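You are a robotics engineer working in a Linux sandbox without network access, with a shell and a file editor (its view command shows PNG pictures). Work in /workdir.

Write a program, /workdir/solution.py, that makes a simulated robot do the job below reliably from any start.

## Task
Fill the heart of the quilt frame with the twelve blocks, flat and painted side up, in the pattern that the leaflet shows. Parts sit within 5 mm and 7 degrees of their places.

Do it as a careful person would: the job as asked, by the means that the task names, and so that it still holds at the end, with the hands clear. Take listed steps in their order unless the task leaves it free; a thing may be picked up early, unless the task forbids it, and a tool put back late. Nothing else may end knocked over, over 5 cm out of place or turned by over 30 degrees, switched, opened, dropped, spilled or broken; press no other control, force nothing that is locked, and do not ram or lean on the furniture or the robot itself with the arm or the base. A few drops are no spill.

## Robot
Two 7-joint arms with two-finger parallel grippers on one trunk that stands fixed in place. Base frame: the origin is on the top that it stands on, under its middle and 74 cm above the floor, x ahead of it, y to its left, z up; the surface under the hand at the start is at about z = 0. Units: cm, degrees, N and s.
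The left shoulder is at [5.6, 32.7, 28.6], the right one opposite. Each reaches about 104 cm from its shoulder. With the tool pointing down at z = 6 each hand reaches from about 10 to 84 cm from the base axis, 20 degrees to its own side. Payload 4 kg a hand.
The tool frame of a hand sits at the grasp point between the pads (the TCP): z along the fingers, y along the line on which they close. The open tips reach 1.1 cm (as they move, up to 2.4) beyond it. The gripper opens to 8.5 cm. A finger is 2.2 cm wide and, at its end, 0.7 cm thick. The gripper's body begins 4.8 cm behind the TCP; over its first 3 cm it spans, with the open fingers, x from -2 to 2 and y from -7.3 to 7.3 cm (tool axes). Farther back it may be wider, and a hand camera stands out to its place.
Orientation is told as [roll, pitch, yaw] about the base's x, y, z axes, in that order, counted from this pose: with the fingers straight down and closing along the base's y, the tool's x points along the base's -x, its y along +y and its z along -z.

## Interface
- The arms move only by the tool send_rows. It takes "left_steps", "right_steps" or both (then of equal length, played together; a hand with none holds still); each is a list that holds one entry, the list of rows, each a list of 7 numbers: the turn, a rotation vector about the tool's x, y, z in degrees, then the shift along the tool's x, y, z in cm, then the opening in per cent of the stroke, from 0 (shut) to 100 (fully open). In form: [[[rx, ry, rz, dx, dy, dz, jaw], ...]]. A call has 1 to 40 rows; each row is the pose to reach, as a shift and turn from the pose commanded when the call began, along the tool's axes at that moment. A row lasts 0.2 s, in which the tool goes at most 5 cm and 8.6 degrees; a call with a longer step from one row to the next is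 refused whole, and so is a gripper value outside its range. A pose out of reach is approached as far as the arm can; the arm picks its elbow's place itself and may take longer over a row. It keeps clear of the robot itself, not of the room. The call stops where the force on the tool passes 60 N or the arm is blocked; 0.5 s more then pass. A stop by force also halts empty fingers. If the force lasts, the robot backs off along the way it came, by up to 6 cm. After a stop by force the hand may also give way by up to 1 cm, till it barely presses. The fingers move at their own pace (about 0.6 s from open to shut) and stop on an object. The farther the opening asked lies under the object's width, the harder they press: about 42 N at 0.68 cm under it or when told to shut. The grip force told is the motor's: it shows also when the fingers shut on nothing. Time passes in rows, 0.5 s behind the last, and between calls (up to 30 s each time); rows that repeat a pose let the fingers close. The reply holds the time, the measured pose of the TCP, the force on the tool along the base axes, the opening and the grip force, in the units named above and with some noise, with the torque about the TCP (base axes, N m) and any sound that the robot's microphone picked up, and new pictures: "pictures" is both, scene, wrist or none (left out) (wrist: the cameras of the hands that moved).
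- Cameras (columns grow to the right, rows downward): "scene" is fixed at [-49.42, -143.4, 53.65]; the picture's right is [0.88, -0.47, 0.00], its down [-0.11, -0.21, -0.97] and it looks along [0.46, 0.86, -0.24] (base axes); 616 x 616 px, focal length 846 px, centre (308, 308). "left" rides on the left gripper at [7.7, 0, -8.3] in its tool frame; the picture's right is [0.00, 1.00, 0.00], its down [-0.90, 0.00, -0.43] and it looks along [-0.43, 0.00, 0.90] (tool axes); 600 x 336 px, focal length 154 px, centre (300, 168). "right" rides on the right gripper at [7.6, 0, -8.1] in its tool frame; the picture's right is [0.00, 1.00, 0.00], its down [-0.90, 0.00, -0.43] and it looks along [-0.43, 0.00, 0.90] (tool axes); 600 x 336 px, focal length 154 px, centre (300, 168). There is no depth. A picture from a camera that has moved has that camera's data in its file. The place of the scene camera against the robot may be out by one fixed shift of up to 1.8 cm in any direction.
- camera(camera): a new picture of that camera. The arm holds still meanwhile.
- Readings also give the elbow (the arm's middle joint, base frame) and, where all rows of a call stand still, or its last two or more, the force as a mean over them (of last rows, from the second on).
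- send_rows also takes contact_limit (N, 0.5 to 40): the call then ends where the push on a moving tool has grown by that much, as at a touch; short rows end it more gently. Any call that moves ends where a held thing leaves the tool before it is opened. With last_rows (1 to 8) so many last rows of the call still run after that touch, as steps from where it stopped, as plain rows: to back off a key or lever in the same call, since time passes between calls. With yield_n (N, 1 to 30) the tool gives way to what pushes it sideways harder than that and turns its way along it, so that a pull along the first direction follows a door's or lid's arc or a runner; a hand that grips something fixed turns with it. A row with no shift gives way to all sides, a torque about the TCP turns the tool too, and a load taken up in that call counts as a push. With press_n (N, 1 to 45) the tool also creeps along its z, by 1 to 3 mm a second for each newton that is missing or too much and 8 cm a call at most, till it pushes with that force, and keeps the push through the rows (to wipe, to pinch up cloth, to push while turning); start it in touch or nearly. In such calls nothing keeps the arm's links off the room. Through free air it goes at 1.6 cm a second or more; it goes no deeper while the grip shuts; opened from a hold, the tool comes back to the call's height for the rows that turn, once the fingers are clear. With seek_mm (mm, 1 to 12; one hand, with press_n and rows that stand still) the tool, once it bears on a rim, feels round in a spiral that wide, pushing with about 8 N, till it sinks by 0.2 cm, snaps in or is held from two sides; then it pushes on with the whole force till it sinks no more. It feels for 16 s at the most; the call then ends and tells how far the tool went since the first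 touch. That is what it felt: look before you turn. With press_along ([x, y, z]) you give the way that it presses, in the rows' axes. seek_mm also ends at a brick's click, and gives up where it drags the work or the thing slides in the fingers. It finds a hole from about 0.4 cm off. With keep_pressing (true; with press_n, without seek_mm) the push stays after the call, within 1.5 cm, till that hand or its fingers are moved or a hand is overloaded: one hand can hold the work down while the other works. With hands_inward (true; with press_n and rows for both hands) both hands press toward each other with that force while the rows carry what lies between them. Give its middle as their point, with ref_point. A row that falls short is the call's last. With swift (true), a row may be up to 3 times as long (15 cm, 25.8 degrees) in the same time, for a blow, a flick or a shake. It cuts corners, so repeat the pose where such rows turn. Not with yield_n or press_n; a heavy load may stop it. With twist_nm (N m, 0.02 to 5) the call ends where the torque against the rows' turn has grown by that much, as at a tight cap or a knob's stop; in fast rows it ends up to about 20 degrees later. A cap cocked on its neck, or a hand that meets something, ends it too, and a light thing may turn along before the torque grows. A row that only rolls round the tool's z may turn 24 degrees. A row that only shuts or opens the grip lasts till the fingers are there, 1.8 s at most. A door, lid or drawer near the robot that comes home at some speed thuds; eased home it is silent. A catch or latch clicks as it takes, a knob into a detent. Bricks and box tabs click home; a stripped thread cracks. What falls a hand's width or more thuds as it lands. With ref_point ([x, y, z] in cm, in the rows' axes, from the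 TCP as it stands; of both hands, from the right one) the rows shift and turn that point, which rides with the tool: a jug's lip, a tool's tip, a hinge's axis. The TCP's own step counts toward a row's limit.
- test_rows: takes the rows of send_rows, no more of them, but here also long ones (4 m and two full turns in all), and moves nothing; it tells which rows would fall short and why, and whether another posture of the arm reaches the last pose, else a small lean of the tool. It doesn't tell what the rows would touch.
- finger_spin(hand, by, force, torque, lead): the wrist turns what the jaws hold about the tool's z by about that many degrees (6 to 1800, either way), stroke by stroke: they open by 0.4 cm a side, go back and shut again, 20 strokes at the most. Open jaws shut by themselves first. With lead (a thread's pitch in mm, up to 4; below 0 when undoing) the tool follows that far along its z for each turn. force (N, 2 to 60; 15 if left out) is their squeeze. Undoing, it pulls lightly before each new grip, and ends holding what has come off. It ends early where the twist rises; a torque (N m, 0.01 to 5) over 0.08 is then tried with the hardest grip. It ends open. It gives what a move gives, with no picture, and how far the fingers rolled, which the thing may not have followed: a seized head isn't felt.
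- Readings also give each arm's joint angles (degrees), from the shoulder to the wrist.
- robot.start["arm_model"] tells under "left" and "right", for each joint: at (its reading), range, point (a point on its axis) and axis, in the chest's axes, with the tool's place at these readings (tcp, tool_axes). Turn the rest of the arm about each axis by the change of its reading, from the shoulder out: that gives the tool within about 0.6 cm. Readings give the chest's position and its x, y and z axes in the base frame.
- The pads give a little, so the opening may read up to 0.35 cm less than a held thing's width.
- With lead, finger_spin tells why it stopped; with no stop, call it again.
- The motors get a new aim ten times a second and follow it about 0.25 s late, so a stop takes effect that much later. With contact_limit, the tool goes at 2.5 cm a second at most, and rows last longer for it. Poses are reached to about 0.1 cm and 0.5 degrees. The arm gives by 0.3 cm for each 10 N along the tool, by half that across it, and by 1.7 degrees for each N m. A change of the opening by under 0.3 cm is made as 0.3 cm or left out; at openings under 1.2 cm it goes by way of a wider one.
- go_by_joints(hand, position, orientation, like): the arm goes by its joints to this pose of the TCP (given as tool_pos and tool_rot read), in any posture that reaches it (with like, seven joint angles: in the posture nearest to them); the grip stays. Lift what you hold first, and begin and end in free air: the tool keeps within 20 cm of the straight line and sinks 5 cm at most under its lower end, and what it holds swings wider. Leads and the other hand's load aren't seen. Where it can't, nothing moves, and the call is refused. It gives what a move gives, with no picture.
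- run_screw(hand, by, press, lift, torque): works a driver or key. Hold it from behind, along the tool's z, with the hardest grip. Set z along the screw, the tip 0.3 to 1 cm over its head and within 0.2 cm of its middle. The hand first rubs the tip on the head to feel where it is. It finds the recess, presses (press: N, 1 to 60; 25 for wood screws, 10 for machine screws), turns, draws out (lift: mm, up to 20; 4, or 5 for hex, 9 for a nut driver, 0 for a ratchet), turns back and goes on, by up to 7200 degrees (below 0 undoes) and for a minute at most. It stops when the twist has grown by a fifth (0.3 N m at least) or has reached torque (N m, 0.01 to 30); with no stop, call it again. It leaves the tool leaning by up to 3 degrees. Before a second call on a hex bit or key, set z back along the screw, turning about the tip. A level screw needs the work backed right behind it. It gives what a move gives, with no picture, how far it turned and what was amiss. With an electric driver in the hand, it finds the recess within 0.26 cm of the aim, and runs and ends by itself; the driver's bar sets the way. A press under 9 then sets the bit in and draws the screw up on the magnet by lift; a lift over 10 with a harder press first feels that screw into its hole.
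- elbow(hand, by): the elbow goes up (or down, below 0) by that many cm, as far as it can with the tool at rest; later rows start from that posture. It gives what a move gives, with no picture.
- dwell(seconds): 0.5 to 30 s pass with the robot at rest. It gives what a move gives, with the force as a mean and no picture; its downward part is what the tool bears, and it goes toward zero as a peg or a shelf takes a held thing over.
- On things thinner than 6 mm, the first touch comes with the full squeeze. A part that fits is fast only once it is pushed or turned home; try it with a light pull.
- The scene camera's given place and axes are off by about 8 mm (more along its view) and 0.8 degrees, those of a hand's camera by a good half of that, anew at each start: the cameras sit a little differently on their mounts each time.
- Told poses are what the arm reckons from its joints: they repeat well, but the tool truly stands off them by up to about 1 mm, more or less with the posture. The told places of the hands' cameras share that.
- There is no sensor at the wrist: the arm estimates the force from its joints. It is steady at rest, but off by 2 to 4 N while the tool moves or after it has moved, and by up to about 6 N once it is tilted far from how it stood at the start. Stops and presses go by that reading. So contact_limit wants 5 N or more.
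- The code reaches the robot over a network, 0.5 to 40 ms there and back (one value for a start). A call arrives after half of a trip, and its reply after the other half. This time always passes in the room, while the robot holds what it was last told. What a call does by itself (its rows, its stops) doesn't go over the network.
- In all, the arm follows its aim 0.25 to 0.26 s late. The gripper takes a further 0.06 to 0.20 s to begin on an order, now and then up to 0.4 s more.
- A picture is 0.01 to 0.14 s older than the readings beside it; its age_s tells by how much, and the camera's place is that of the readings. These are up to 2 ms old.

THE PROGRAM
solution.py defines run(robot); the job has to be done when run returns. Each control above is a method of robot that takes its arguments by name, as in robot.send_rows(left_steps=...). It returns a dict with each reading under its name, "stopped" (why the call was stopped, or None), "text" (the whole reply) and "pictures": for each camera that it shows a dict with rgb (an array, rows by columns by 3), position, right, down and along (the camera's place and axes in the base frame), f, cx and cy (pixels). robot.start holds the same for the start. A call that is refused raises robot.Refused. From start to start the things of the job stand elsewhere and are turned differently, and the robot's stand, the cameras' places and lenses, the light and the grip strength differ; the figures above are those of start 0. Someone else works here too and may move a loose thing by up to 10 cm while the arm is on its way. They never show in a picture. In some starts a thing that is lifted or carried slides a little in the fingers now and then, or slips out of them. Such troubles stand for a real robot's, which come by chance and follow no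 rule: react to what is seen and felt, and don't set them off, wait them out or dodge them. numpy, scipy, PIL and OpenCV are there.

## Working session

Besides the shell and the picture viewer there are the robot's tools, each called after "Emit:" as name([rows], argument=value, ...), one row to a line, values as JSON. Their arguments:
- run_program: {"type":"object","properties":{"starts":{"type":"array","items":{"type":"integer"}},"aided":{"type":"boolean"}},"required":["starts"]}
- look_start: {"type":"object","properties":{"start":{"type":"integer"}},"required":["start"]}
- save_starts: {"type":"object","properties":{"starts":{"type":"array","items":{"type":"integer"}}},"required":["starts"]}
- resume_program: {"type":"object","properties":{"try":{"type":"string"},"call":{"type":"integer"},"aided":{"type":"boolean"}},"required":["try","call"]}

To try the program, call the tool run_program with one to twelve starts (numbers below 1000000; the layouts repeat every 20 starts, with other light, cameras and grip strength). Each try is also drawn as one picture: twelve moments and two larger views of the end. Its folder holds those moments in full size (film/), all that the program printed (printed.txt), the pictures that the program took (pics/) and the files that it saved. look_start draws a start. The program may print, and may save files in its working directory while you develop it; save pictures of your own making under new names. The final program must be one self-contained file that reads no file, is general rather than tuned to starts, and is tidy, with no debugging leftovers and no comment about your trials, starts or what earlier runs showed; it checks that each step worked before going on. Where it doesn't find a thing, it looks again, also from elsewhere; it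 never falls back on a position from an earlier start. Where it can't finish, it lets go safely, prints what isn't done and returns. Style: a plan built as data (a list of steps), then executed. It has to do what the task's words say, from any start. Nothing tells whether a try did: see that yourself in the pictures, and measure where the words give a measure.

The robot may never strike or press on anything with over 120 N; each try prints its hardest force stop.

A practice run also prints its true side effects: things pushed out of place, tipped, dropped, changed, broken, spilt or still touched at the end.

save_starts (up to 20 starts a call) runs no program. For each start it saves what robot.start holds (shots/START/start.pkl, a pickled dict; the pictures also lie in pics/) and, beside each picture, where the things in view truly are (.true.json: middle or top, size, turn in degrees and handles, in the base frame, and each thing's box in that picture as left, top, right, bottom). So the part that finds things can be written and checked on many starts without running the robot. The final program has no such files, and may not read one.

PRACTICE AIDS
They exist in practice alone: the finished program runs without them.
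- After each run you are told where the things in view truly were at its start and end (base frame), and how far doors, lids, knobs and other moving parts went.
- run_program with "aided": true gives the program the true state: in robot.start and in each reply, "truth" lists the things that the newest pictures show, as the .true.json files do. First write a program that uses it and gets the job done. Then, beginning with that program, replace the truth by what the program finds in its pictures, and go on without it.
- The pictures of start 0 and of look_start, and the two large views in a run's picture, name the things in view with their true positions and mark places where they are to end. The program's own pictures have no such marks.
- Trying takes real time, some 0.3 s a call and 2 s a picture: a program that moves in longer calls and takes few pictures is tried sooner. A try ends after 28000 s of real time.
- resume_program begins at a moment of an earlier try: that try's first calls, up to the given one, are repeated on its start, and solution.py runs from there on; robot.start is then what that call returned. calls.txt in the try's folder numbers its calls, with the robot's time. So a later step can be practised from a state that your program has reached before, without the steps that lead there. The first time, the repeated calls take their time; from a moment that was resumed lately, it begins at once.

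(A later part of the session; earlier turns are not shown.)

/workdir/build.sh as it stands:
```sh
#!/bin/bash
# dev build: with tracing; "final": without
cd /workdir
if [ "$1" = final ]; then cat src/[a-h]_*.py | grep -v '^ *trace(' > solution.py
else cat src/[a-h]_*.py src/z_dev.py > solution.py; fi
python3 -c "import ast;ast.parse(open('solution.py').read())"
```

Emit:
run_program(starts=[77,78,79,80,81,82,83,84,85,86,87,88])

```text
start 77: the program ran to its end; ended at 872 s after 423 calls; force stops 0; side effects: none; picture: runs/030_start77/film.png
truly, at the start (base frame, cm): quilt frame middle [33.1, 20.3, 1.8], turned -81.0 degrees; pink long wedge block middle [33.3, -8.8, 0.9], turned -177.0 degrees; pink long wedge block middle [34.9, 59.1, 0.9], turned -150.0 degrees; teal wide slant block middle [40.3, 43.9, 0.9], turned -77.0 degrees; teal wide slant block middle [42.4, -18.9, 0.9], turned 145.0 degrees; red short wedge block middle [20.7, -20.4, 0.9], turned 108.0 degrees; red short wedge block middle [26.0, 48.4, 0.9], turned -98.0 degrees; pink slim slant block middle [13.5, 12.2, 0.9], turned 117.0 degrees; red square block middle [58.6, 49.9, 0.9], turned 57.0 degrees; white square block middle [48.4, -6.1, 0.9], turned 79.0 degrees; white square block middle [16.5, 41.5, 0.9], turned -133.0 degrees; red square block middle [29.4, -20.0, 0.9], turned 23.0 degrees; leaflet middle [58.2, 20.5, 13.3], turned -90.0 degrees; white arrow feather middle [35.0, -30.1, 0.5], turned 8.0 degrees; brown arrow head middle [23.9, -31.3, 0.5], turned -15.0 degrees
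truly, at the end (base frame, cm): quilt frame middle [33.1, 20.3, 1.8], turned -81.0 degrees; pink long wedge block middle [31.3, 16.3, 3.5], turned -36.0 degrees; pink long wedge block middle [30.1, 23.5, 3.5], turned -126.0 degrees; teal wide slant block middle [35.8, 25.5, 3.5], turned -36.0 degrees; teal wide slant block middle [37.2, 16.3, 3.5], turned -126.0 degrees; red short wedge block middle [36.4, 29.1, 3.5], turned -36.0 degrees; red short wedge block middle [39.0, 12.8, 3.5], turned -125.0 degrees; pink slim slant block middle [39.7, 25.1, 3.5], turned 99.0 degrees; pink slim slant block middle [40.7, 18.0, 3.5], turned -80.0 degrees; red square block middle [31.8, 20.1, 3.5], turned -36.0 degrees; white square block middle [34.5, 18.2, 3.5], turned 144.0 degrees; white square block middle [33.7, 22.9, 3.5], turned -126.0 degrees; red square block middle [36.5, 20.9, 3.5], turned 54.0 degrees; leaflet middle [58.2, -56.5, 13.3], turned -90.0 degrees; round sign middle [30.8, -56.5, 2.1], turned -90.0 degrees; leaflet middle [58.2, 20.5, 13.3], turned -90.0 degrees
All twelve blocks lie in the heart.
cpu 96

start 78: the program ran to its end; ended at 736 s after 383 calls; force stops 0; side effects: none; picture: runs/030_start78/film.png
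truly, at the start (base frame, cm): quilt frame middle [36.7, 5.2, 1.8], turned -99.0 degrees; pink long wedge block middle [43.1, -16.5, 0.9], turned 28.0 degrees; pink long wedge block middle [41.7, 22.7, 0.9], turned -180.0 degrees; teal wide slant block middle [47.6, 41.5, 0.9], turned -10.0 degrees; teal wide slant block middle [28.3, -12.5, 0.9], turned -169.0 degrees; red short wedge block middle [62.7, -23.5, 0.9], turned 135.0 degrees; red short wedge block middle [36.8, 42.7, 0.9], turned -112.0 degrees; pink slim slant block middle [42.7, -31.4, 0.9], turned 0.0 degrees; pink slim slant block middle [29.5, 27.2, 0.9], turned -85.0 degrees; red square block middle [22.2, 28.5, 0.9], turned -19.0 degrees; white square block middle [28.2, -38.6, 0.9], turned 32.0 degrees; white square block middle [42.0, 31.2, 0.9], turned -156.0 degrees; red square block middle [18.2, -9.5, 0.9], turned -170.0 degrees; leaflet middle [61.6, 4.1, 13.3], turned -88.0 degrees
truly, at the end (base frame, cm): quilt frame middle [36.7, 5.2, 1.8], turned -99.0 degrees; pink long wedge block middle [33.7, 1.9, 3.5], turned -54.0 degrees; pink long wedge block middle [34.9, 9.1, 3.5], turned -143.0 degrees; teal wide slant block middle [40.9, 9.3, 3.5], turned -54.0 degrees; teal wide slant block middle [39.5, 0.1, 3.5], turned -144.0 degrees; red short wedge block middle [42.6, 12.6, 3.5], turned -53.0 degrees; red short wedge block middle [40.0, -3.7, 3.5], turned -144.0 degrees; pink slim slant block middle [44.3, 7.5, 3.5], turned 80.0 degrees; pink slim slant block middle [43.4, 0.5, 3.5], turned -99.0 degrees; red square block middle [40.1, 4.7, 3.5], turned 36.0 degrees; white square block middle [38.1, 7.4, 3.5], turned -144.0 degrees; white square block middle [37.4, 2.7,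 3.5], turned 126.0 degrees; red square block middle [35.5, 5.4, 3.5], turned -144.0 degrees; white arrow shaft middle [35.8, -54.0, 1.2], turned 0.0 degrees; white arrow feather middle [40.0, -45.1, 0.5], turned 8.0 degrees; brown arrow head middle [28.9, -46.3, 0.5], turned -15.0 degrees
All twelve blocks lie in the heart.
cpu 31

start 79: the program ran to its end; ended at 1205 s after 577 calls; force stops 0; side effects: none; picture: runs/030_start79/film.png
truly, at the start (base frame, cm): quilt frame middle [31.5, 10.4, 1.8], turned -83.0 degrees; pink long wedge block middle [39.9, -23.4, 0.9], turned -93.0 degrees; pink long wedge block middle [33.5, 48.4, 0.9], turned -19.0 degrees; teal wide slant block middle [38.1, 32.7, 0.9], turned 93.0 degrees; teal wide slant block middle [12.1, -3.2, 0.9], turned -158.0 degrees; red short wedge block middle [7.2, -21.0, 0.9], turned 120.0 degrees; red short wedge block middle [2.9, 24.2, 0.9], turned -22.0 degrees; pink slim slant block middle [19.4, -25.7, 0.9], turned -116.0 degrees; pink slim slant block middle [28.0, 33.5, 0.9], turned -55.0 degrees; red square block middle [44.3, 28.5, 0.9], turned 15.0 degrees; white square block middle [16.9, -18.6, 0.9], turned 14.0 degrees; white square block middle [43.7, 40.8, 0.9], turned -165.0 degrees; red square block middle [23.9, -10.5, 0.9], turned -27.0 degrees; leaflet middle [58.2, 10.5, 13.3], turned -90.0 degrees
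truly, at the end (base frame, cm): quilt frame middle [31.5, 10.4, 1.8], turned -83.0 degrees; pink long wedge block middle [29.4, 6.5, 3.5], turned -38.0 degrees; pink long wedge block middle [28.6, 13.6, 3.5], turned -128.0 degrees; teal wide slant block middle [34.3, 15.6, 3.5], turned 141.0 degrees; teal wide slant block middle [35.7, 6.0, 3.5], turned -129.0 degrees; red short wedge block middle [35.1, 19.2, 3.5], turned -38.0 degrees; red short wedge block middle [37.2, 2.6, 3.5], turned -129.0 degrees; pink slim slant block middle [38.0, 14.8, 3.5], turned -84.0 degrees; pink slim slant block middle [39.1, 7.5, 3.5], turned -84.0 degrees; red square block middle [30.5, 10.1, 3.5], turned -39.0 degrees; white square block middle [33.0, 8.0, 3.5], turned 51.0 degrees; white square block middle [32.5, 12.7, 3.5], turned 52.0 degrees; red square block middle [35.1, 10.6, 3.5], turned 51.0 degrees; leaflet middle [58.2, -66.5, 13.3], turned -90.0 degrees; white arrow feather middle [35.0, -40.1, 0.5], turned 8.0 degrees; white arrow shaft middle [30.8, -49.0, 1.2], turned 0.0 degrees
Setback: the pink long wedge block has left the fingers.
Setback: a block in the frame lies amiss.
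Setback: the pink slim slant block has left the fingers.
Setback: the pink slim slant block has left the fingers.
Setback: a block in the frame lies amiss.
Setback: the pink slim slant block has left the fingers.
All twelve blocks lie in the heart.
cpu 87

start 80: the program ran to its end; ended at 936 s after 464 calls; force stops 0; side effects: none; picture: runs/030_start80/film.png
truly, at the start (base frame, cm): quilt frame middle [36.8, 2.9, 1.8], turned -88.0 degrees; pink long wedge block middle [40.2, -15.9, 0.9], turned 13.0 degrees; pink long wedge block middle [34.0, 22.7, 0.9], turned 160.0 degrees; teal wide slant block middle [52.4, 36.7, 0.9], turned 41.0 degrees; teal wide slant block middle [26.5, -18.8, 0.9], turned -70.0 degrees; red short wedge block middle [37.1, -23.8, 0.9], turned -27.0 degrees; red short wedge block middle [29.7, 34.7, 0.9], turned -95.0 degrees; pink slim slant block middle [55.4, -27.0, 0.9], turned -117.0 degrees; pink slim slant block middle [33.0, 45.0, 0.9], turned 167.0 degrees; red square block middle [15.7, 27.3, 0.9], turned 93.0 degrees; white square block middle [17.5, -33.8, 0.9], turned -64.0 degrees; white square block middle [20.0, 36.5, 0.9], turned -176.0 degrees; red square block middle [39.5, -38.6, 0.9], turned 79.0 degrees; leaflet middle [63.2, 5.5, 13.3], turned -90.0 degrees
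truly, at the end (base frame, cm): quilt frame middle [36.8, 2.9, 1.8], turned -88.0 degrees; pink long wedge block middle [34.5, -0.9, 3.5], turned -43.0 degrees; pink long wedge block middle [34.2, 6.4, 3.5], turned -133.0 degrees; teal wide slant block middle [40.1, 7.7, 3.5], turned -43.0 degrees; teal wide slant block middle [40.4, -1.7, 3.5], turned 47.0 degrees; red short wedge block middle [41.1, 11.3, 3.5], turned -43.0 degrees; red short wedge block middle [41.8, -5.1, 3.5], turned -133.0 degrees; pink slim slant block middle [43.7, 6.9, 3.5], turned -89.0 degrees; pink slim slant block middle [44.0, -0.5, 3.5], turned 94.0 degrees; red square block middle [40.2, 3.1, 3.5], turned 47.0 degrees; white square block middle [37.9, 0.6, 3.5], turned -133.0 degrees; white square block middle [37.8, 5.3, 3.5], turned -133.0 degrees; red square block middle [35.4, 2.8, 3.5], turned 137.0 degrees; white arrow shaft middle [35.8, -54.0, 1.2], turned 0.0 degrees; white arrow feather middle [40.0, -45.1, 0.5], turned 8.0 degrees; brown arrow head middle [28.9, -46.3, 0.5], turned -15.0 degrees
Setback: the pink long wedge block has left the fingers.
Setback: a block in the frame lies amiss.
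All twelve blocks lie in the heart.
cpu 49

start 81: the program ran to its end; ended at 850 s after 430 calls; force stops 0; side effects: none; picture: runs/030_start81/film.png
truly, at the start (base frame, cm): quilt frame middle [39.6, 3.0, 1.8], turned 92.0 degrees; pink long wedge block middle [36.7, -14.7, 0.9], turned 17.0 degrees; pink long wedge block middle [43.5, 25.8, 0.9], turned 6.0 degrees; teal wide slant block middle [34.3, 35.7, 0.9], turned 3.0 degrees; teal wide slant block middle [18.0, -36.6, 0.9], turned -10.0 degrees; red short wedge block middle [36.9, -31.5, 0.9], turned -86.0 degrees; red short wedge block middle [25.3, 25.8, 0.9], turned -157.0 degrees; pink slim slant block middle [23.7, -15.8, 0.9], turned 84.0 degrees; pink slim slant block middle [51.0, 35.2, 0.9], turned 166.0 degrees; red square block middle [8.6, 23.5, 0.9], turned 176.0 degrees; white square block middle [30.0, -23.9, 0.9], turned -135.0 degrees; white square block middle [58.5, 38.9, 0.9], turned -79.0 degrees; red square block middle [42.8, -23.4, 0.9], turned -157.0 degrees; leaflet middle [62.9, 3.6, 13.3], turned -91.0 degrees
truly, at the end (base frame, cm): quilt frame middle [39.6, 3.0, 1.8], turned 92.0 degrees; pink long wedge block middle [42.2, -0.5, 3.5], turned 47.0 degrees; pink long wedge block middle [42.0, 6.8, 3.5], turned 137.0 degrees; teal wide slant block middle [36.3, -1.8, 3.5], turned 137.0 degrees; teal wide slant block middle [36.0, 7.7, 3.5], turned -133.0 degrees; red short wedge block middle [35.3, -5.5, 3.5], turned 137.0 degrees; red short wedge block middle [34.5, 11.3, 3.5], turned 47.0 degrees; pink slim slant block middle [32.7, -1.0, 3.5], turned 93.0 degrees; pink slim slant block middle [32.4, 6.4, 3.5], turned 94.0 degrees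; red square block middle [36.1, 2.9, 3.5], turned 47.0 degrees; white square block middle [38.4, 5.4, 3.5], turned -133.0 degrees; white square block middle [38.6, 0.7, 3.5], turned -132.0 degrees; red square block middle [40.9, 3.2, 3.5], turned -134.0 degrees; white arrow shaft middle [35.8, -54.0, 1.2], turned 0.0 degrees; white arrow feather middle [40.0, -45.1, 0.5], turned 8.0 degrees; brown arrow head middle [28.9, -46.3, 0.5], turned -15.0 degrees
Setback: the red short wedge block has left the fingers.
All twelve blocks lie in the heart.
cpu 44

start 82: the program ran to its end; ended at 886 s after 450 calls; force stops 0; side effects: none; picture: runs/030_start82/film.png
truly, at the start (base frame, cm): quilt frame middle [24.6, 2.3, 1.8], turned 79.0 degrees; pink long wedge block middle [41.9, -24.7, 0.9], turned 90.0 degrees; pink long wedge block middle [41.8, 24.0, 0.9], turned 144.0 degrees; teal wide slant block middle [45.9, 42.1, 0.9], turned -112.0 degrees; teal wide slant block middle [16.0, -36.9, 0.9], turned 92.0 degrees; red short wedge block middle [32.8, -34.3, 0.9], turned 171.0 degrees; red short wedge block middle [25.6, 25.4, 0.9], turned 76.0 degrees; pink slim slant block middle [31.7, -18.7, 0.9], turned 24.0 degrees; pink slim slant block middle [56.5, 34.5, 0.9], turned 22.0 degrees; red square block middle [17.2, 35.1, 0.9], turned 112.0 degrees; white square block middle [49.3, -18.6, 0.9], turned 29.0 degrees; white square block middle [25.0, 35.4, 0.9], turned -98.0 degrees; red square block middle [33.0, -27.5, 0.9], turned -65.0 degrees; leaflet middle [61.6, 7.9, 13.3], turned -89.0 degrees
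truly, at the end (base frame, cm): quilt frame middle [24.6, 2.3, 1.8], turned 79.0 degrees; pink long wedge block middle [27.8, 5.4, 3.5], turned 124.0 degrees; pink long wedge block middle [26.5, -1.7, 3.5], turned 34.0 degrees; teal wide slant block middle [20.4, -1.7, 3.5], turned -56.0 degrees; teal wide slant block middle [22.1, 7.5, 3.5], turned -146.0 degrees; red short wedge block middle [18.5, -4.9, 3.5], turned 124.0 degrees; red short wedge block middle [21.8, 11.3, 3.5], turned 33.0 degrees; pink slim slant block middle [17.1, 0.1, 3.5], turned 80.0 degrees; pink slim slant block middle [18.5, 7.2, 3.5], turned -102.0 degrees; red square block middle [21.3, 2.9, 3.5], turned -56.0 degrees; white square block middle [24.0, 4.8, 3.5], turned 124.0 degrees; white square block middle [23.2, 0.2, 3.5], turned 34.0 degrees; red square block middle [25.9, 2.0, 3.5], turned -56.0 degrees; white arrow shaft middle [35.8, -54.0, 1.2], turned 0.0 degrees; white arrow feather middle [40.0, -45.1, 0.5], turned 8.0 degrees; brown arrow head middle [28.9, -46.3, 0.5], turned -15.0 degrees
Setback: a block in the frame lies amiss.
All twelve blocks lie in the heart.
cpu 54

start 83: the program ran to its end; ended at 865 s after 446 calls; force stops 0; side effects: none; picture: runs/030_start83/film.png
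truly, at the start (base frame, cm): quilt frame middle [34.8, 5.6, 1.8], turned -100.0 degrees; pink long wedge block middle [41.3, -18.1, 0.9], turned 75.0 degrees; pink long wedge block middle [40.7, 23.7, 0.9], turned 176.0 degrees; teal wide slant block middle [41.8, 40.6, 0.9], turned 22.0 degrees; teal wide slant block middle [27.1, -16.0, 0.9], turned 176.0 degrees; red short wedge block middle [49.7, -26.3, 0.9], turned -41.0 degrees; red short wedge block middle [26.2, 28.9, 0.9], turned -124.0 degrees; pink slim slant block middle [22.3, -30.6, 0.9], turned -16.0 degrees; pink slim slant block middle [39.7, 32.3, 0.9], turned -93.0 degrees; red square block middle [14.6, 21.2, 0.9], turned 47.0 degrees; white square block middle [39.7, -34.5, 0.9], turned 74.0 degrees; white square block middle [17.0, 42.7, 0.9], turned -111.0 degrees; red square block middle [21.2, -22.7, 0.9], turned -34.0 degrees; leaflet middle [61.7, 1.9, 13.3], turned -92.0 degrees
truly, at the end (base frame, cm): quilt frame middle [34.8, 5.6, 1.8], turned -100.0 degrees; pink long wedge block middle [31.8, 2.4, 3.5], turned -55.0 degrees; pink long wedge block middle [33.0, 9.7, 3.5], turned -145.0 degrees; teal wide slant block middle [39.0, 9.7, 3.5], turned -55.0 degrees; teal wide slant block middle [37.4, 0.4, 3.5], turned -144.0 degrees; red short wedge block middle [40.8, 13.2, 3.5], turned -54.0 degrees; red short wedge block middle [38.1, -3.4, 3.5], turned -145.0 degrees; pink slim slant block middle [42.3, 8.2, 3.5], turned -99.0 degrees; pink slim slant block middle [41.1, 1.0, 3.5], turned -99.0 degrees; red square block middle [33.4, 5.9, 3.5], turned 35.0 degrees; white square block middle [35.3, 3.2, 3.5], turned 125.0 degrees; white square block middle [36.2, 7.9,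 3.5], turned -145.0 degrees; red square block middle [38.0, 5.1, 3.5], turned 36.0 degrees; white arrow shaft middle [35.8, -54.0, 1.2], turned 0.0 degrees; white arrow feather middle [40.0, -45.1, 0.5], turned 8.0 degrees; brown arrow head middle [28.9, -46.3, 0.5], turned -15.0 degrees
Setback: the pink slim slant block has left the fingers.
All twelve blocks lie in the heart.
cpu 54

start 84: the program ran to its end; ended at 673 s after 371 calls; force stops 0; side effects: none; picture: runs/030_start84/film.png
truly, at the start (base frame, cm): quilt frame middle [39.0, 7.2, 1.8], turned -90.0 degrees; pink long wedge block middle [34.3, -31.1, 0.9], turned 104.0 degrees; pink long wedge block middle [39.2, 25.1, 0.9], turned 3.0 degrees; teal wide slant block middle [51.7, 34.1, 0.9], turned 175.0 degrees; teal wide slant block middle [15.5, -4.8, 0.9], turned -157.0 degrees; red short wedge block middle [19.6, -25.3, 0.9], turned -24.0 degrees; red short wedge block middle [46.8, 44.2, 0.9], turned 91.0 degrees; pink slim slant block middle [56.1, -21.8, 0.9], turned 119.0 degrees; pink slim slant block middle [25.2, 34.5, 0.9], turned 78.0 degrees; red square block middle [15.2, 24.9, 0.9], turned 42.0 degrees; white square block middle [32.8, -12.0, 0.9], turned -36.0 degrees; white square block middle [36.8, 41.2, 0.9], turned 141.0 degrees; red square block middle [50.9, -32.3, 0.9], turned 113.0 degrees; leaflet middle [63.2, 5.5, 13.3], turned -90.0 degrees
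truly, at the end (base frame, cm): quilt frame middle [39.0, 7.2, 1.8], turned -90.0 degrees; pink long wedge block middle [36.5, 10.9, 3.5], turned -135.0 degrees; pink long wedge block middle [36.5, 3.5, 3.5], turned -45.0 degrees; teal wide slant block middle [42.5, 11.9, 3.5], turned 135.0 degrees; teal wide slant block middle [42.5, 2.6, 3.5], turned -135.0 degrees; red short wedge block middle [43.8, 15.5, 3.5], turned -46.0 degrees; red short wedge block middle [43.7, -1.1, 3.5], turned -136.0 degrees; pink slim slant block middle [46.1, 10.7, 3.5], turned 89.0 degrees; pink slim slant block middle [46.0, 3.5, 3.5], turned -90.0 degrees; red square block middle [42.4, 7.2, 3.5], turned 45.0 degrees; white square block middle [40.0, 4.8, 3.5], turned -45.0 degrees; white square block middle [40.1, 9.6, 3.5], turned 45.0 degrees; red square block middle [37.7, 7.2, 3.5], turned 135.0 degrees; white arrow shaft middle [35.8, -54.0, 1.2], turned 0.0 degrees; white arrow feather middle [40.0, -45.1, 0.5], turned 8.0 degrees; brown arrow head middle [28.9, -46.3, 0.5], turned -15.0 degrees
All twelve blocks lie in the heart.
cpu 23

start 85: the program ran to its end; ended at 661 s after 368 calls; force stops 0; side effects: none; picture: runs/030_start85/film.png
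truly, at the start (base frame, cm): quilt frame middle [27.5, 30.5, 1.8], turned -92.0 degrees; pink long wedge block middle [36.8, 8.2, 0.9], turned -85.0 degrees; pink long wedge block middle [32.5, 48.6, 0.9], turned -174.0 degrees; teal wide slant block middle [34.2, 61.4, 0.9], turned 96.0 degrees; teal wide slant block middle [21.7, 8.8, 0.9], turned -176.0 degrees; red short wedge block middle [37.9, -7.5, 0.9], turned 12.0 degrees; red short wedge block middle [4.7, 65.4, 0.9], turned -124.0 degrees; pink slim slant block middle [24.7, -3.7, 0.9], turned -106.0 degrees; pink slim slant block middle [42.6, 58.2, 0.9], turned -158.0 degrees; red square block middle [17.5, 54.8, 0.9], turned -97.0 degrees; white square block middle [42.7, 0.2, 0.9], turned -81.0 degrees; white square block middle [24.0, 63.9, 0.9], turned -146.0 degrees; red square block middle [25.8, -14.4, 0.9], turned -101.0 degrees; leaflet middle [56.6, 28.7, 13.3], turned -93.0 degrees; white arrow feather middle [35.0, -20.1, 0.5], turned 8.0 degrees; brown arrow head middle [23.9, -21.3, 0.5], turned -15.0 degrees
truly, at the end (base frame, cm): quilt frame middle [27.5, 30.5, 1.8], turned -92.0 degrees; pink long wedge block middle [25.0, 26.9, 3.5], turned -47.0 degrees; pink long wedge block middle [25.2, 34.2, 3.5], turned -137.0 degrees; teal wide slant block middle [31.1, 35.0, 3.5], turned 133.0 degrees; teal wide slant block middle [30.9, 25.8, 3.5], turned -137.0 degrees; red short wedge block middle [32.4, 38.6, 3.5], turned -47.0 degrees; red short wedge block middle [31.8, 22.1, 3.5], turned -137.0 degrees; pink slim slant block middle [34.6, 33.9, 3.5], turned -92.0 degrees; pink slim slant block middle [34.5, 26.6, 3.5], turned 88.0 degrees; red square block middle [30.9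, 30.4, 3.5], turned -137.0 degrees; white square block middle [28.5, 28.1, 3.5], turned -47.0 degrees; white square block middle [28.6, 32.8, 3.5], turned -137.0 degrees; red square block middle [26.2, 30.5, 3.5], turned -47.0 degrees; leaflet middle [56.6, 28.7, 13.3], turned -93.0 degrees; round sign middle [30.8, -46.5, 2.1], turned -90.0 degrees; brown arrow shaft middle [30.8, -64.0, 1.2], turned 0.0 degrees
All twelve blocks lie in the heart.
cpu 22

start 86: the program ran to its end; ended at 795 s after 414 calls; force stops 0; side effects: none; picture: runs/030_start86/film.png
truly, at the start (base frame, cm): quilt frame middle [33.3, 10.3, 1.8], turned -86.0 degrees; pink long wedge block middle [34.0, -16.4, 0.9], turned 161.0 degrees; pink long wedge block middle [43.7, 28.5, 0.9], turned -11.0 degrees; teal wide slant block middle [48.5, 38.3, 0.9], turned -75.0 degrees; teal wide slant block middle [52.0, -23.5, 0.9], turned -118.0 degrees; red short wedge block middle [32.6, -33.2, 0.9], turned 98.0 degrees; red short wedge block middle [21.4, 28.4, 0.9], turned -91.0 degrees; pink slim slant block middle [39.4, -31.0, 0.9], turned -109.0 degrees; pink slim slant block middle [25.6, 42.6, 0.9], turned 68.0 degrees; red square block middle [33.0, 32.5, 0.9], turned -166.0 degrees; white square block middle [20.3, -15.7, 0.9], turned 179.0 degrees; white square block middle [37.4, 41.6, 0.9], turned 167.0 degrees; red square block middle [44.3, -13.4, 0.9], turned -175.0 degrees; leaflet middle [63.2, 5.5, 13.3], turned -90.0 degrees
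truly, at the end (base frame, cm): quilt frame middle [33.3, 10.3, 1.8], turned -86.0 degrees; pink long wedge block middle [31.2, 6.4, 3.5], turned -41.0 degrees; pink long wedge block middle [30.5, 13.7, 3.5], turned -131.0 degrees; teal wide slant block middle [36.4, 15.2, 3.5], turned -40.0 degrees; teal wide slant block middle [37.1, 6.0, 3.5], turned -131.0 degrees; red short wedge block middle [37.4, 19.0, 3.5], turned -41.0 degrees; red short wedge block middle [38.6, 2.4, 3.5], turned -130.0 degrees; pink slim slant block middle [40.1, 14.6, 3.5], turned -86.0 degrees; pink slim slant block middle [40.6, 7.2, 3.5], turned -85.0 degrees; red square block middle [36.7, 10.6, 3.5], turned 139.0 degrees; white square block middle [34.6, 8.0, 3.5], turned -131.0 degrees; white square block middle [34.1, 12.7, 3.5], turned 140.0 degrees; red square block middle [32.0, 10.1, 3.5], turned -131.0 degrees; white arrow shaft middle [35.8, -54.0, 1.2], turned 0.0 degrees; white arrow feather middle [40.0, -45.1, 0.5], turned 8.0 degrees; brown arrow head middle [28.9, -46.3, 0.5], turned -15.0 degrees
All twelve blocks lie in the heart.
cpu 45

start 87: the program ran to its end; ended at 775 s after 401 calls; force stops 0; side effects: none; picture: runs/030_start87/film.png
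truly, at the start (base frame, cm): quilt frame middle [16.0, 55.8, 1.8], turned -177.0 degrees; pink long wedge block middle [53.8, 11.9, 0.9], turned -100.0 degrees; pink long wedge block middle [43.1, 56.9, 0.9], turned 173.0 degrees; teal wide slant block middle [59.8, 79.3, 0.9], turned 5.0 degrees; teal wide slant block middle [41.0, 12.7, 0.9], turned 71.0 degrees; red short wedge block middle [31.0, 3.4, 0.9], turned -87.0 degrees; red short wedge block middle [44.9, 41.4, 0.9], turned 88.0 degrees; pink slim slant block middle [24.8, 24.6, 0.9], turned -11.0 degrees; pink slim slant block middle [16.7, 73.5, 0.9], turned 50.0 degrees; red square block middle [34.5, 67.0, 0.9], turned 7.0 degrees; white square block middle [32.3, 22.7, 0.9], turned -85.0 degrees; white square block middle [31.8, 75.1, 0.9], turned -5.0 degrees; red square block middle [38.6, 29.9, 0.9], turned 104.0 degrees; white arrow feather middle [40.0, -5.1, 0.5], turned 8.0 degrees; brown arrow head middle [28.9, -6.3, 0.5], turned -15.0 degrees; leaflet middle [62.7, 44.9, 13.3], turned -90.0 degrees
truly, at the end (base frame, cm): quilt frame middle [16.0, 55.8, 1.8], turned -177.0 degrees; pink long wedge block middle [19.5, 58.5, 3.5], turned 138.0 degrees; pink long wedge block middle [12.3, 58.2, 3.5], turned -132.0 degrees; teal wide slant block middle [20.8, 52.6, 3.5], turned -133.0 degrees; teal wide slant block middle [11.6, 52.2, 3.5], turned 138.0 degrees; red short wedge block middle [24.5, 51.6, 3.5], turned -132.0 degrees; red short wedge block middle [8.1, 50.8, 3.5], turned 138.0 degrees; pink slim slant block middle [19.9, 48.9, 3.5], turned 1.0 degrees; pink slim slant block middle [12.8, 48.7, 3.5], turned -177.0 degrees; red square block middle [15.9, 57.2, 3.5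], turned 138.0 degrees; white square block middle [18.4, 54.9, 3.5], turned -42.0 degrees; white square block middle [13.7, 54.7, 3.5], turned 138.0 degrees; red square block middle [16.1, 52.5, 3.5], turned -132.0 degrees; brown arrow shaft middle [35.8, -49.0, 1.2], turned 0.0 degrees; round sign middle [35.8, -31.5, 2.1], turned -90.0 degrees; leaflet middle [63.2, -31.5, 13.3], turned -90.0 degrees
Setback: the teal wide slant block has left the fingers.
All twelve blocks lie in the heart.
cpu 37

start 88: the program ran to its end; ended at 805 s after 416 calls; force stops 0; side effects: none; picture: runs/030_start88/film.png
truly, at the start (base frame, cm): quilt frame middle [30.7, 14.2, 1.8], turned -98.0 degrees; pink long wedge block middle [34.5, -21.6, 0.9], turned -90.0 degrees; pink long wedge block middle [41.7, 31.6, 0.9], turned 179.0 degrees; teal wide slant block middle [48.7, 51.6, 0.9], turned 142.0 degrees; teal wide slant block middle [26.5, -6.1, 0.9], turned -55.0 degrees; red short wedge block middle [44.6, -18.1, 0.9], turned -153.0 degrees; red short wedge block middle [32.9, 42.3, 0.9], turned 160.0 degrees; pink slim slant block middle [24.0, -26.4, 0.9], turned -13.0 degrees; pink slim slant block middle [17.5, 32.9, 0.9], turned 74.0 degrees; red square block middle [54.8, 34.7, 0.9], turned 161.0 degrees; white square block middle [38.9, -10.9, 0.9], turned 48.0 degrees; white square block middle [43.5, 42.2, 0.9], turned 139.0 degrees; red square block middle [10.0, -15.3, 0.9], turned -37.0 degrees; leaflet middle [61.2, 7.8, 13.3], turned -92.0 degrees
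truly, at the end (base frame, cm): quilt frame middle [30.7, 14.2, 1.8], turned -98.0 degrees; pink long wedge block middle [27.8, 10.9, 3.5], turned -54.0 degrees; pink long wedge block middle [28.8, 18.1, 3.5], turned -143.0 degrees; teal wide slant block middle [34.9, 18.4, 3.5], turned 127.0 degrees; teal wide slant block middle [33.5, 9.1, 3.5], turned 37.0 degrees; red short wedge block middle [36.6, 21.8, 3.5], turned -53.0 degrees; red short wedge block middle [34.3, 5.2, 3.5], turned -143.0 degrees; pink slim slant block middle [38.2, 16.8, 3.5], turned 82.0 degrees; pink slim slant block middle [37.2, 9.7, 3.5], turned 83.0 degrees; red square block middle [34.0, 13.7, 3.5], turned 127.0 degrees; white square block middle [31.4, 11.7, 3.5], turned 37.0 degrees; white square block middle [32.1, 16.3, 3.5], turned 37.0 degrees; red square block middle [29.4, 14.3, 3.5], turned 37.0 degrees; white arrow shaft middle [35.8, -44.0, 1.2], turned 0.0 degrees; round sign middle [35.8, -61.5, 2.1], turned -90.0 degrees; leaflet middle [63.2, -61.5, 13.3], turned -90.0 degrees
Setback: a block in the frame lies amiss.
All twelve blocks lie in the heart.
cpu 72
```

```bash
cd /workdir && for s in 79 80 82 88; do echo "== $s"; grep -B1 -E "DISTRUST" runs/030_start$s/trace.txt | grep -v "^--" | sed -E 's/ +/ /g' | cut -c1-135; grep -E "\] (slide|stray) " runs/030_start$s/trace.txt | sed -E 's/ +/ /g; s/(lean [0-9]+).*/\1/' | cut -c1-110; done
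```

```text
== 79
[368] laid left red short wedge [0.41 0.12] yaw -1.8 change [ 0.04 0. -0.11] agree 1.00 74 doubt 0.009
[368] DISTRUST left red short wedge
[418] laid left pink long wedge [-0.15 0.15] yaw -0.8 change [-0.04 0.21 -0.86] agree 0.59 27 doubt 0.089
[418] DISTRUST left pink long wedge
[524] laid left teal wide slant [0.46 0.21] yaw -0.6 change [0.23 0.09 1.49] agree 1.00 32 doubt 0.025
[524] DISTRUST left teal wide slant
[84] stray pink long wedge [ 36.37 -13.38] None
[279] slide left [ 2.22 24.38 1.78] [0. 0. 0.] [-4. -6.93 0. ] lean 40
[294] stray red short wedge [-2.58 17.96] None
[379] stray red short wedge [36.72 17.73] [ 36.76 17.76 4.36 -0.66 0.27 -40.61]
[381] slide right [35.93 18.22 4.37] [0. 0. 0.] [-0.3 0.11 0. ] lean 0
[424] stray pink long wedge [28.52 13.7 ] [ 28.52 13.63 4.36 -3.46 0.1 -128.64]
[426] slide right [28.34 13.77 4.37] [0. 0. 0.] [ 0.34 -0.19 0. ] lean 0
[458] stray pink slim slant [ 19.36 -25.55] [ 21.11 -27.1 1.19 90.78 1.88 64.45]
[473] stray pink slim slant [ 26.54 -23.04] [ 19.64 -19.95 0.07 -179.19 1.68 42.89]
[491] stray pink slim slant [ 28.79 -10.4 ] [ 26.99 -14.6 0.99 -91.79 1.24 51.52]
[509] stray pink slim slant [ 40.43 -17.63] None
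[529] stray pink slim slant [37.97 -9.26] None
[535] stray teal wide slant [34.71 15.04] [ 34.77 15.1 4.37 -0.16 -0.05 -39.9 ]
[537] slide left [34.77 15.1 4.37] [0. 0. 0.] [-0.33 0.37 -0. ] lean 0
== 80
[306] laid right teal wide slant [-0.4 -0.07] yaw -0.4 change [-0.07 -0.01 -0.27] agree 0.96 24 doubt 0.034
[306] DISTRUST right teal wide slant
[60] stray pink long wedge [34.46 20.77] None
[130] stray white square [ 17.42 -33.75] None
[317] stray teal wide slant [40.48 -1.33] [ 40.51 -1.42 4.37 -0.13 0.76 -133.3 ]
[319] slide left [40.51 -1.41 4.37] [0. 0. 0.] [ 0.01 -0.36 0. ] lean 0
[390] slide left [33. 44.87 1.81] [0. 0. 0.] [ 9.9 -9.9 0. ] lean 25
[401] stray pink slim slant [42.9 34.97] None
== 82
[193] laid left white square [-0.2 0.42] yaw 4.2 change [-0.08 0.08 0.02] agree 1.00 25 doubt 0.015
[193] DISTRUST left white square
[204] stray white square [22.48 -0.04] [ 22.46 0.04 4.42 -2.44 1.08 -52.78]
[206] slide right [22.42 0.03 4.42] [0. 0. 0.] [0.72 0.14 0. ] lean 0
[383] slide left [56.37 34.46 1.82] [0. 0. 0.] [-14. 0. 0.] lean 0
[394] stray pink slim slant [42.37 34.46] None
== 88
[363] laid left teal wide slant [ 0.4 -0.02] yaw 0.4 change [ 0.07 -0.03 0.46] agree 1.00 30 doubt 0.026
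[363] DISTRUST left teal wide slant
[300] slide right [18. 32.95 1.8 ] [0. 0. 0.] [7.73 2.07 0. ] lean 12
[314] stray pink slim slant [25.73 35.02] None
[374] stray teal wide slant [34.95 18.01] [ 34.97 18.02 4.35 -0.49 -0.31 -53.58]
[376] slide left [34.97 18.01 4.35] [0. 0. 0.] [0.14 0.2 0. ] lean 0
```

```bash
cd /workdir && ./build.sh final && python3 tmp/lint.py; wc solution.py; awk 'length > 120 {print FILENAME": "FNR": "length}' solution.py; grep -n "trace\|open(\|pickle\|truth" solution.py
```

```text
unused def run
unused arg edges eye
  2039  12176 102680 solution.py
solution.py: 1363: 121
245:        return max((place @ turn for turn in self.turns), key=lambda same: np.trace(between(same, other)))
428:def trace_edges(view, shape, place, hidden, reach):
486:        edges = trace_edges(view, shape, place, hidden, reach)
605:            turn = max(seen.shape.turns, key=lambda turn: np.trace(between(starts[i] @ turn, seen.place)))
1788:    def shifts_into_the_open(self, kind, place, relief):
1822:        shifts = self.shifts_into_the_open(kind, place, self.survey.relief(block))
1943:            aligned, sunk = np.trace(between(goal, place)) > 3.85, place[2, 3] < goal[2, 3] + 1.2
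1950:            shifts = self.shifts_into_the_open(kind, place, relief)
```

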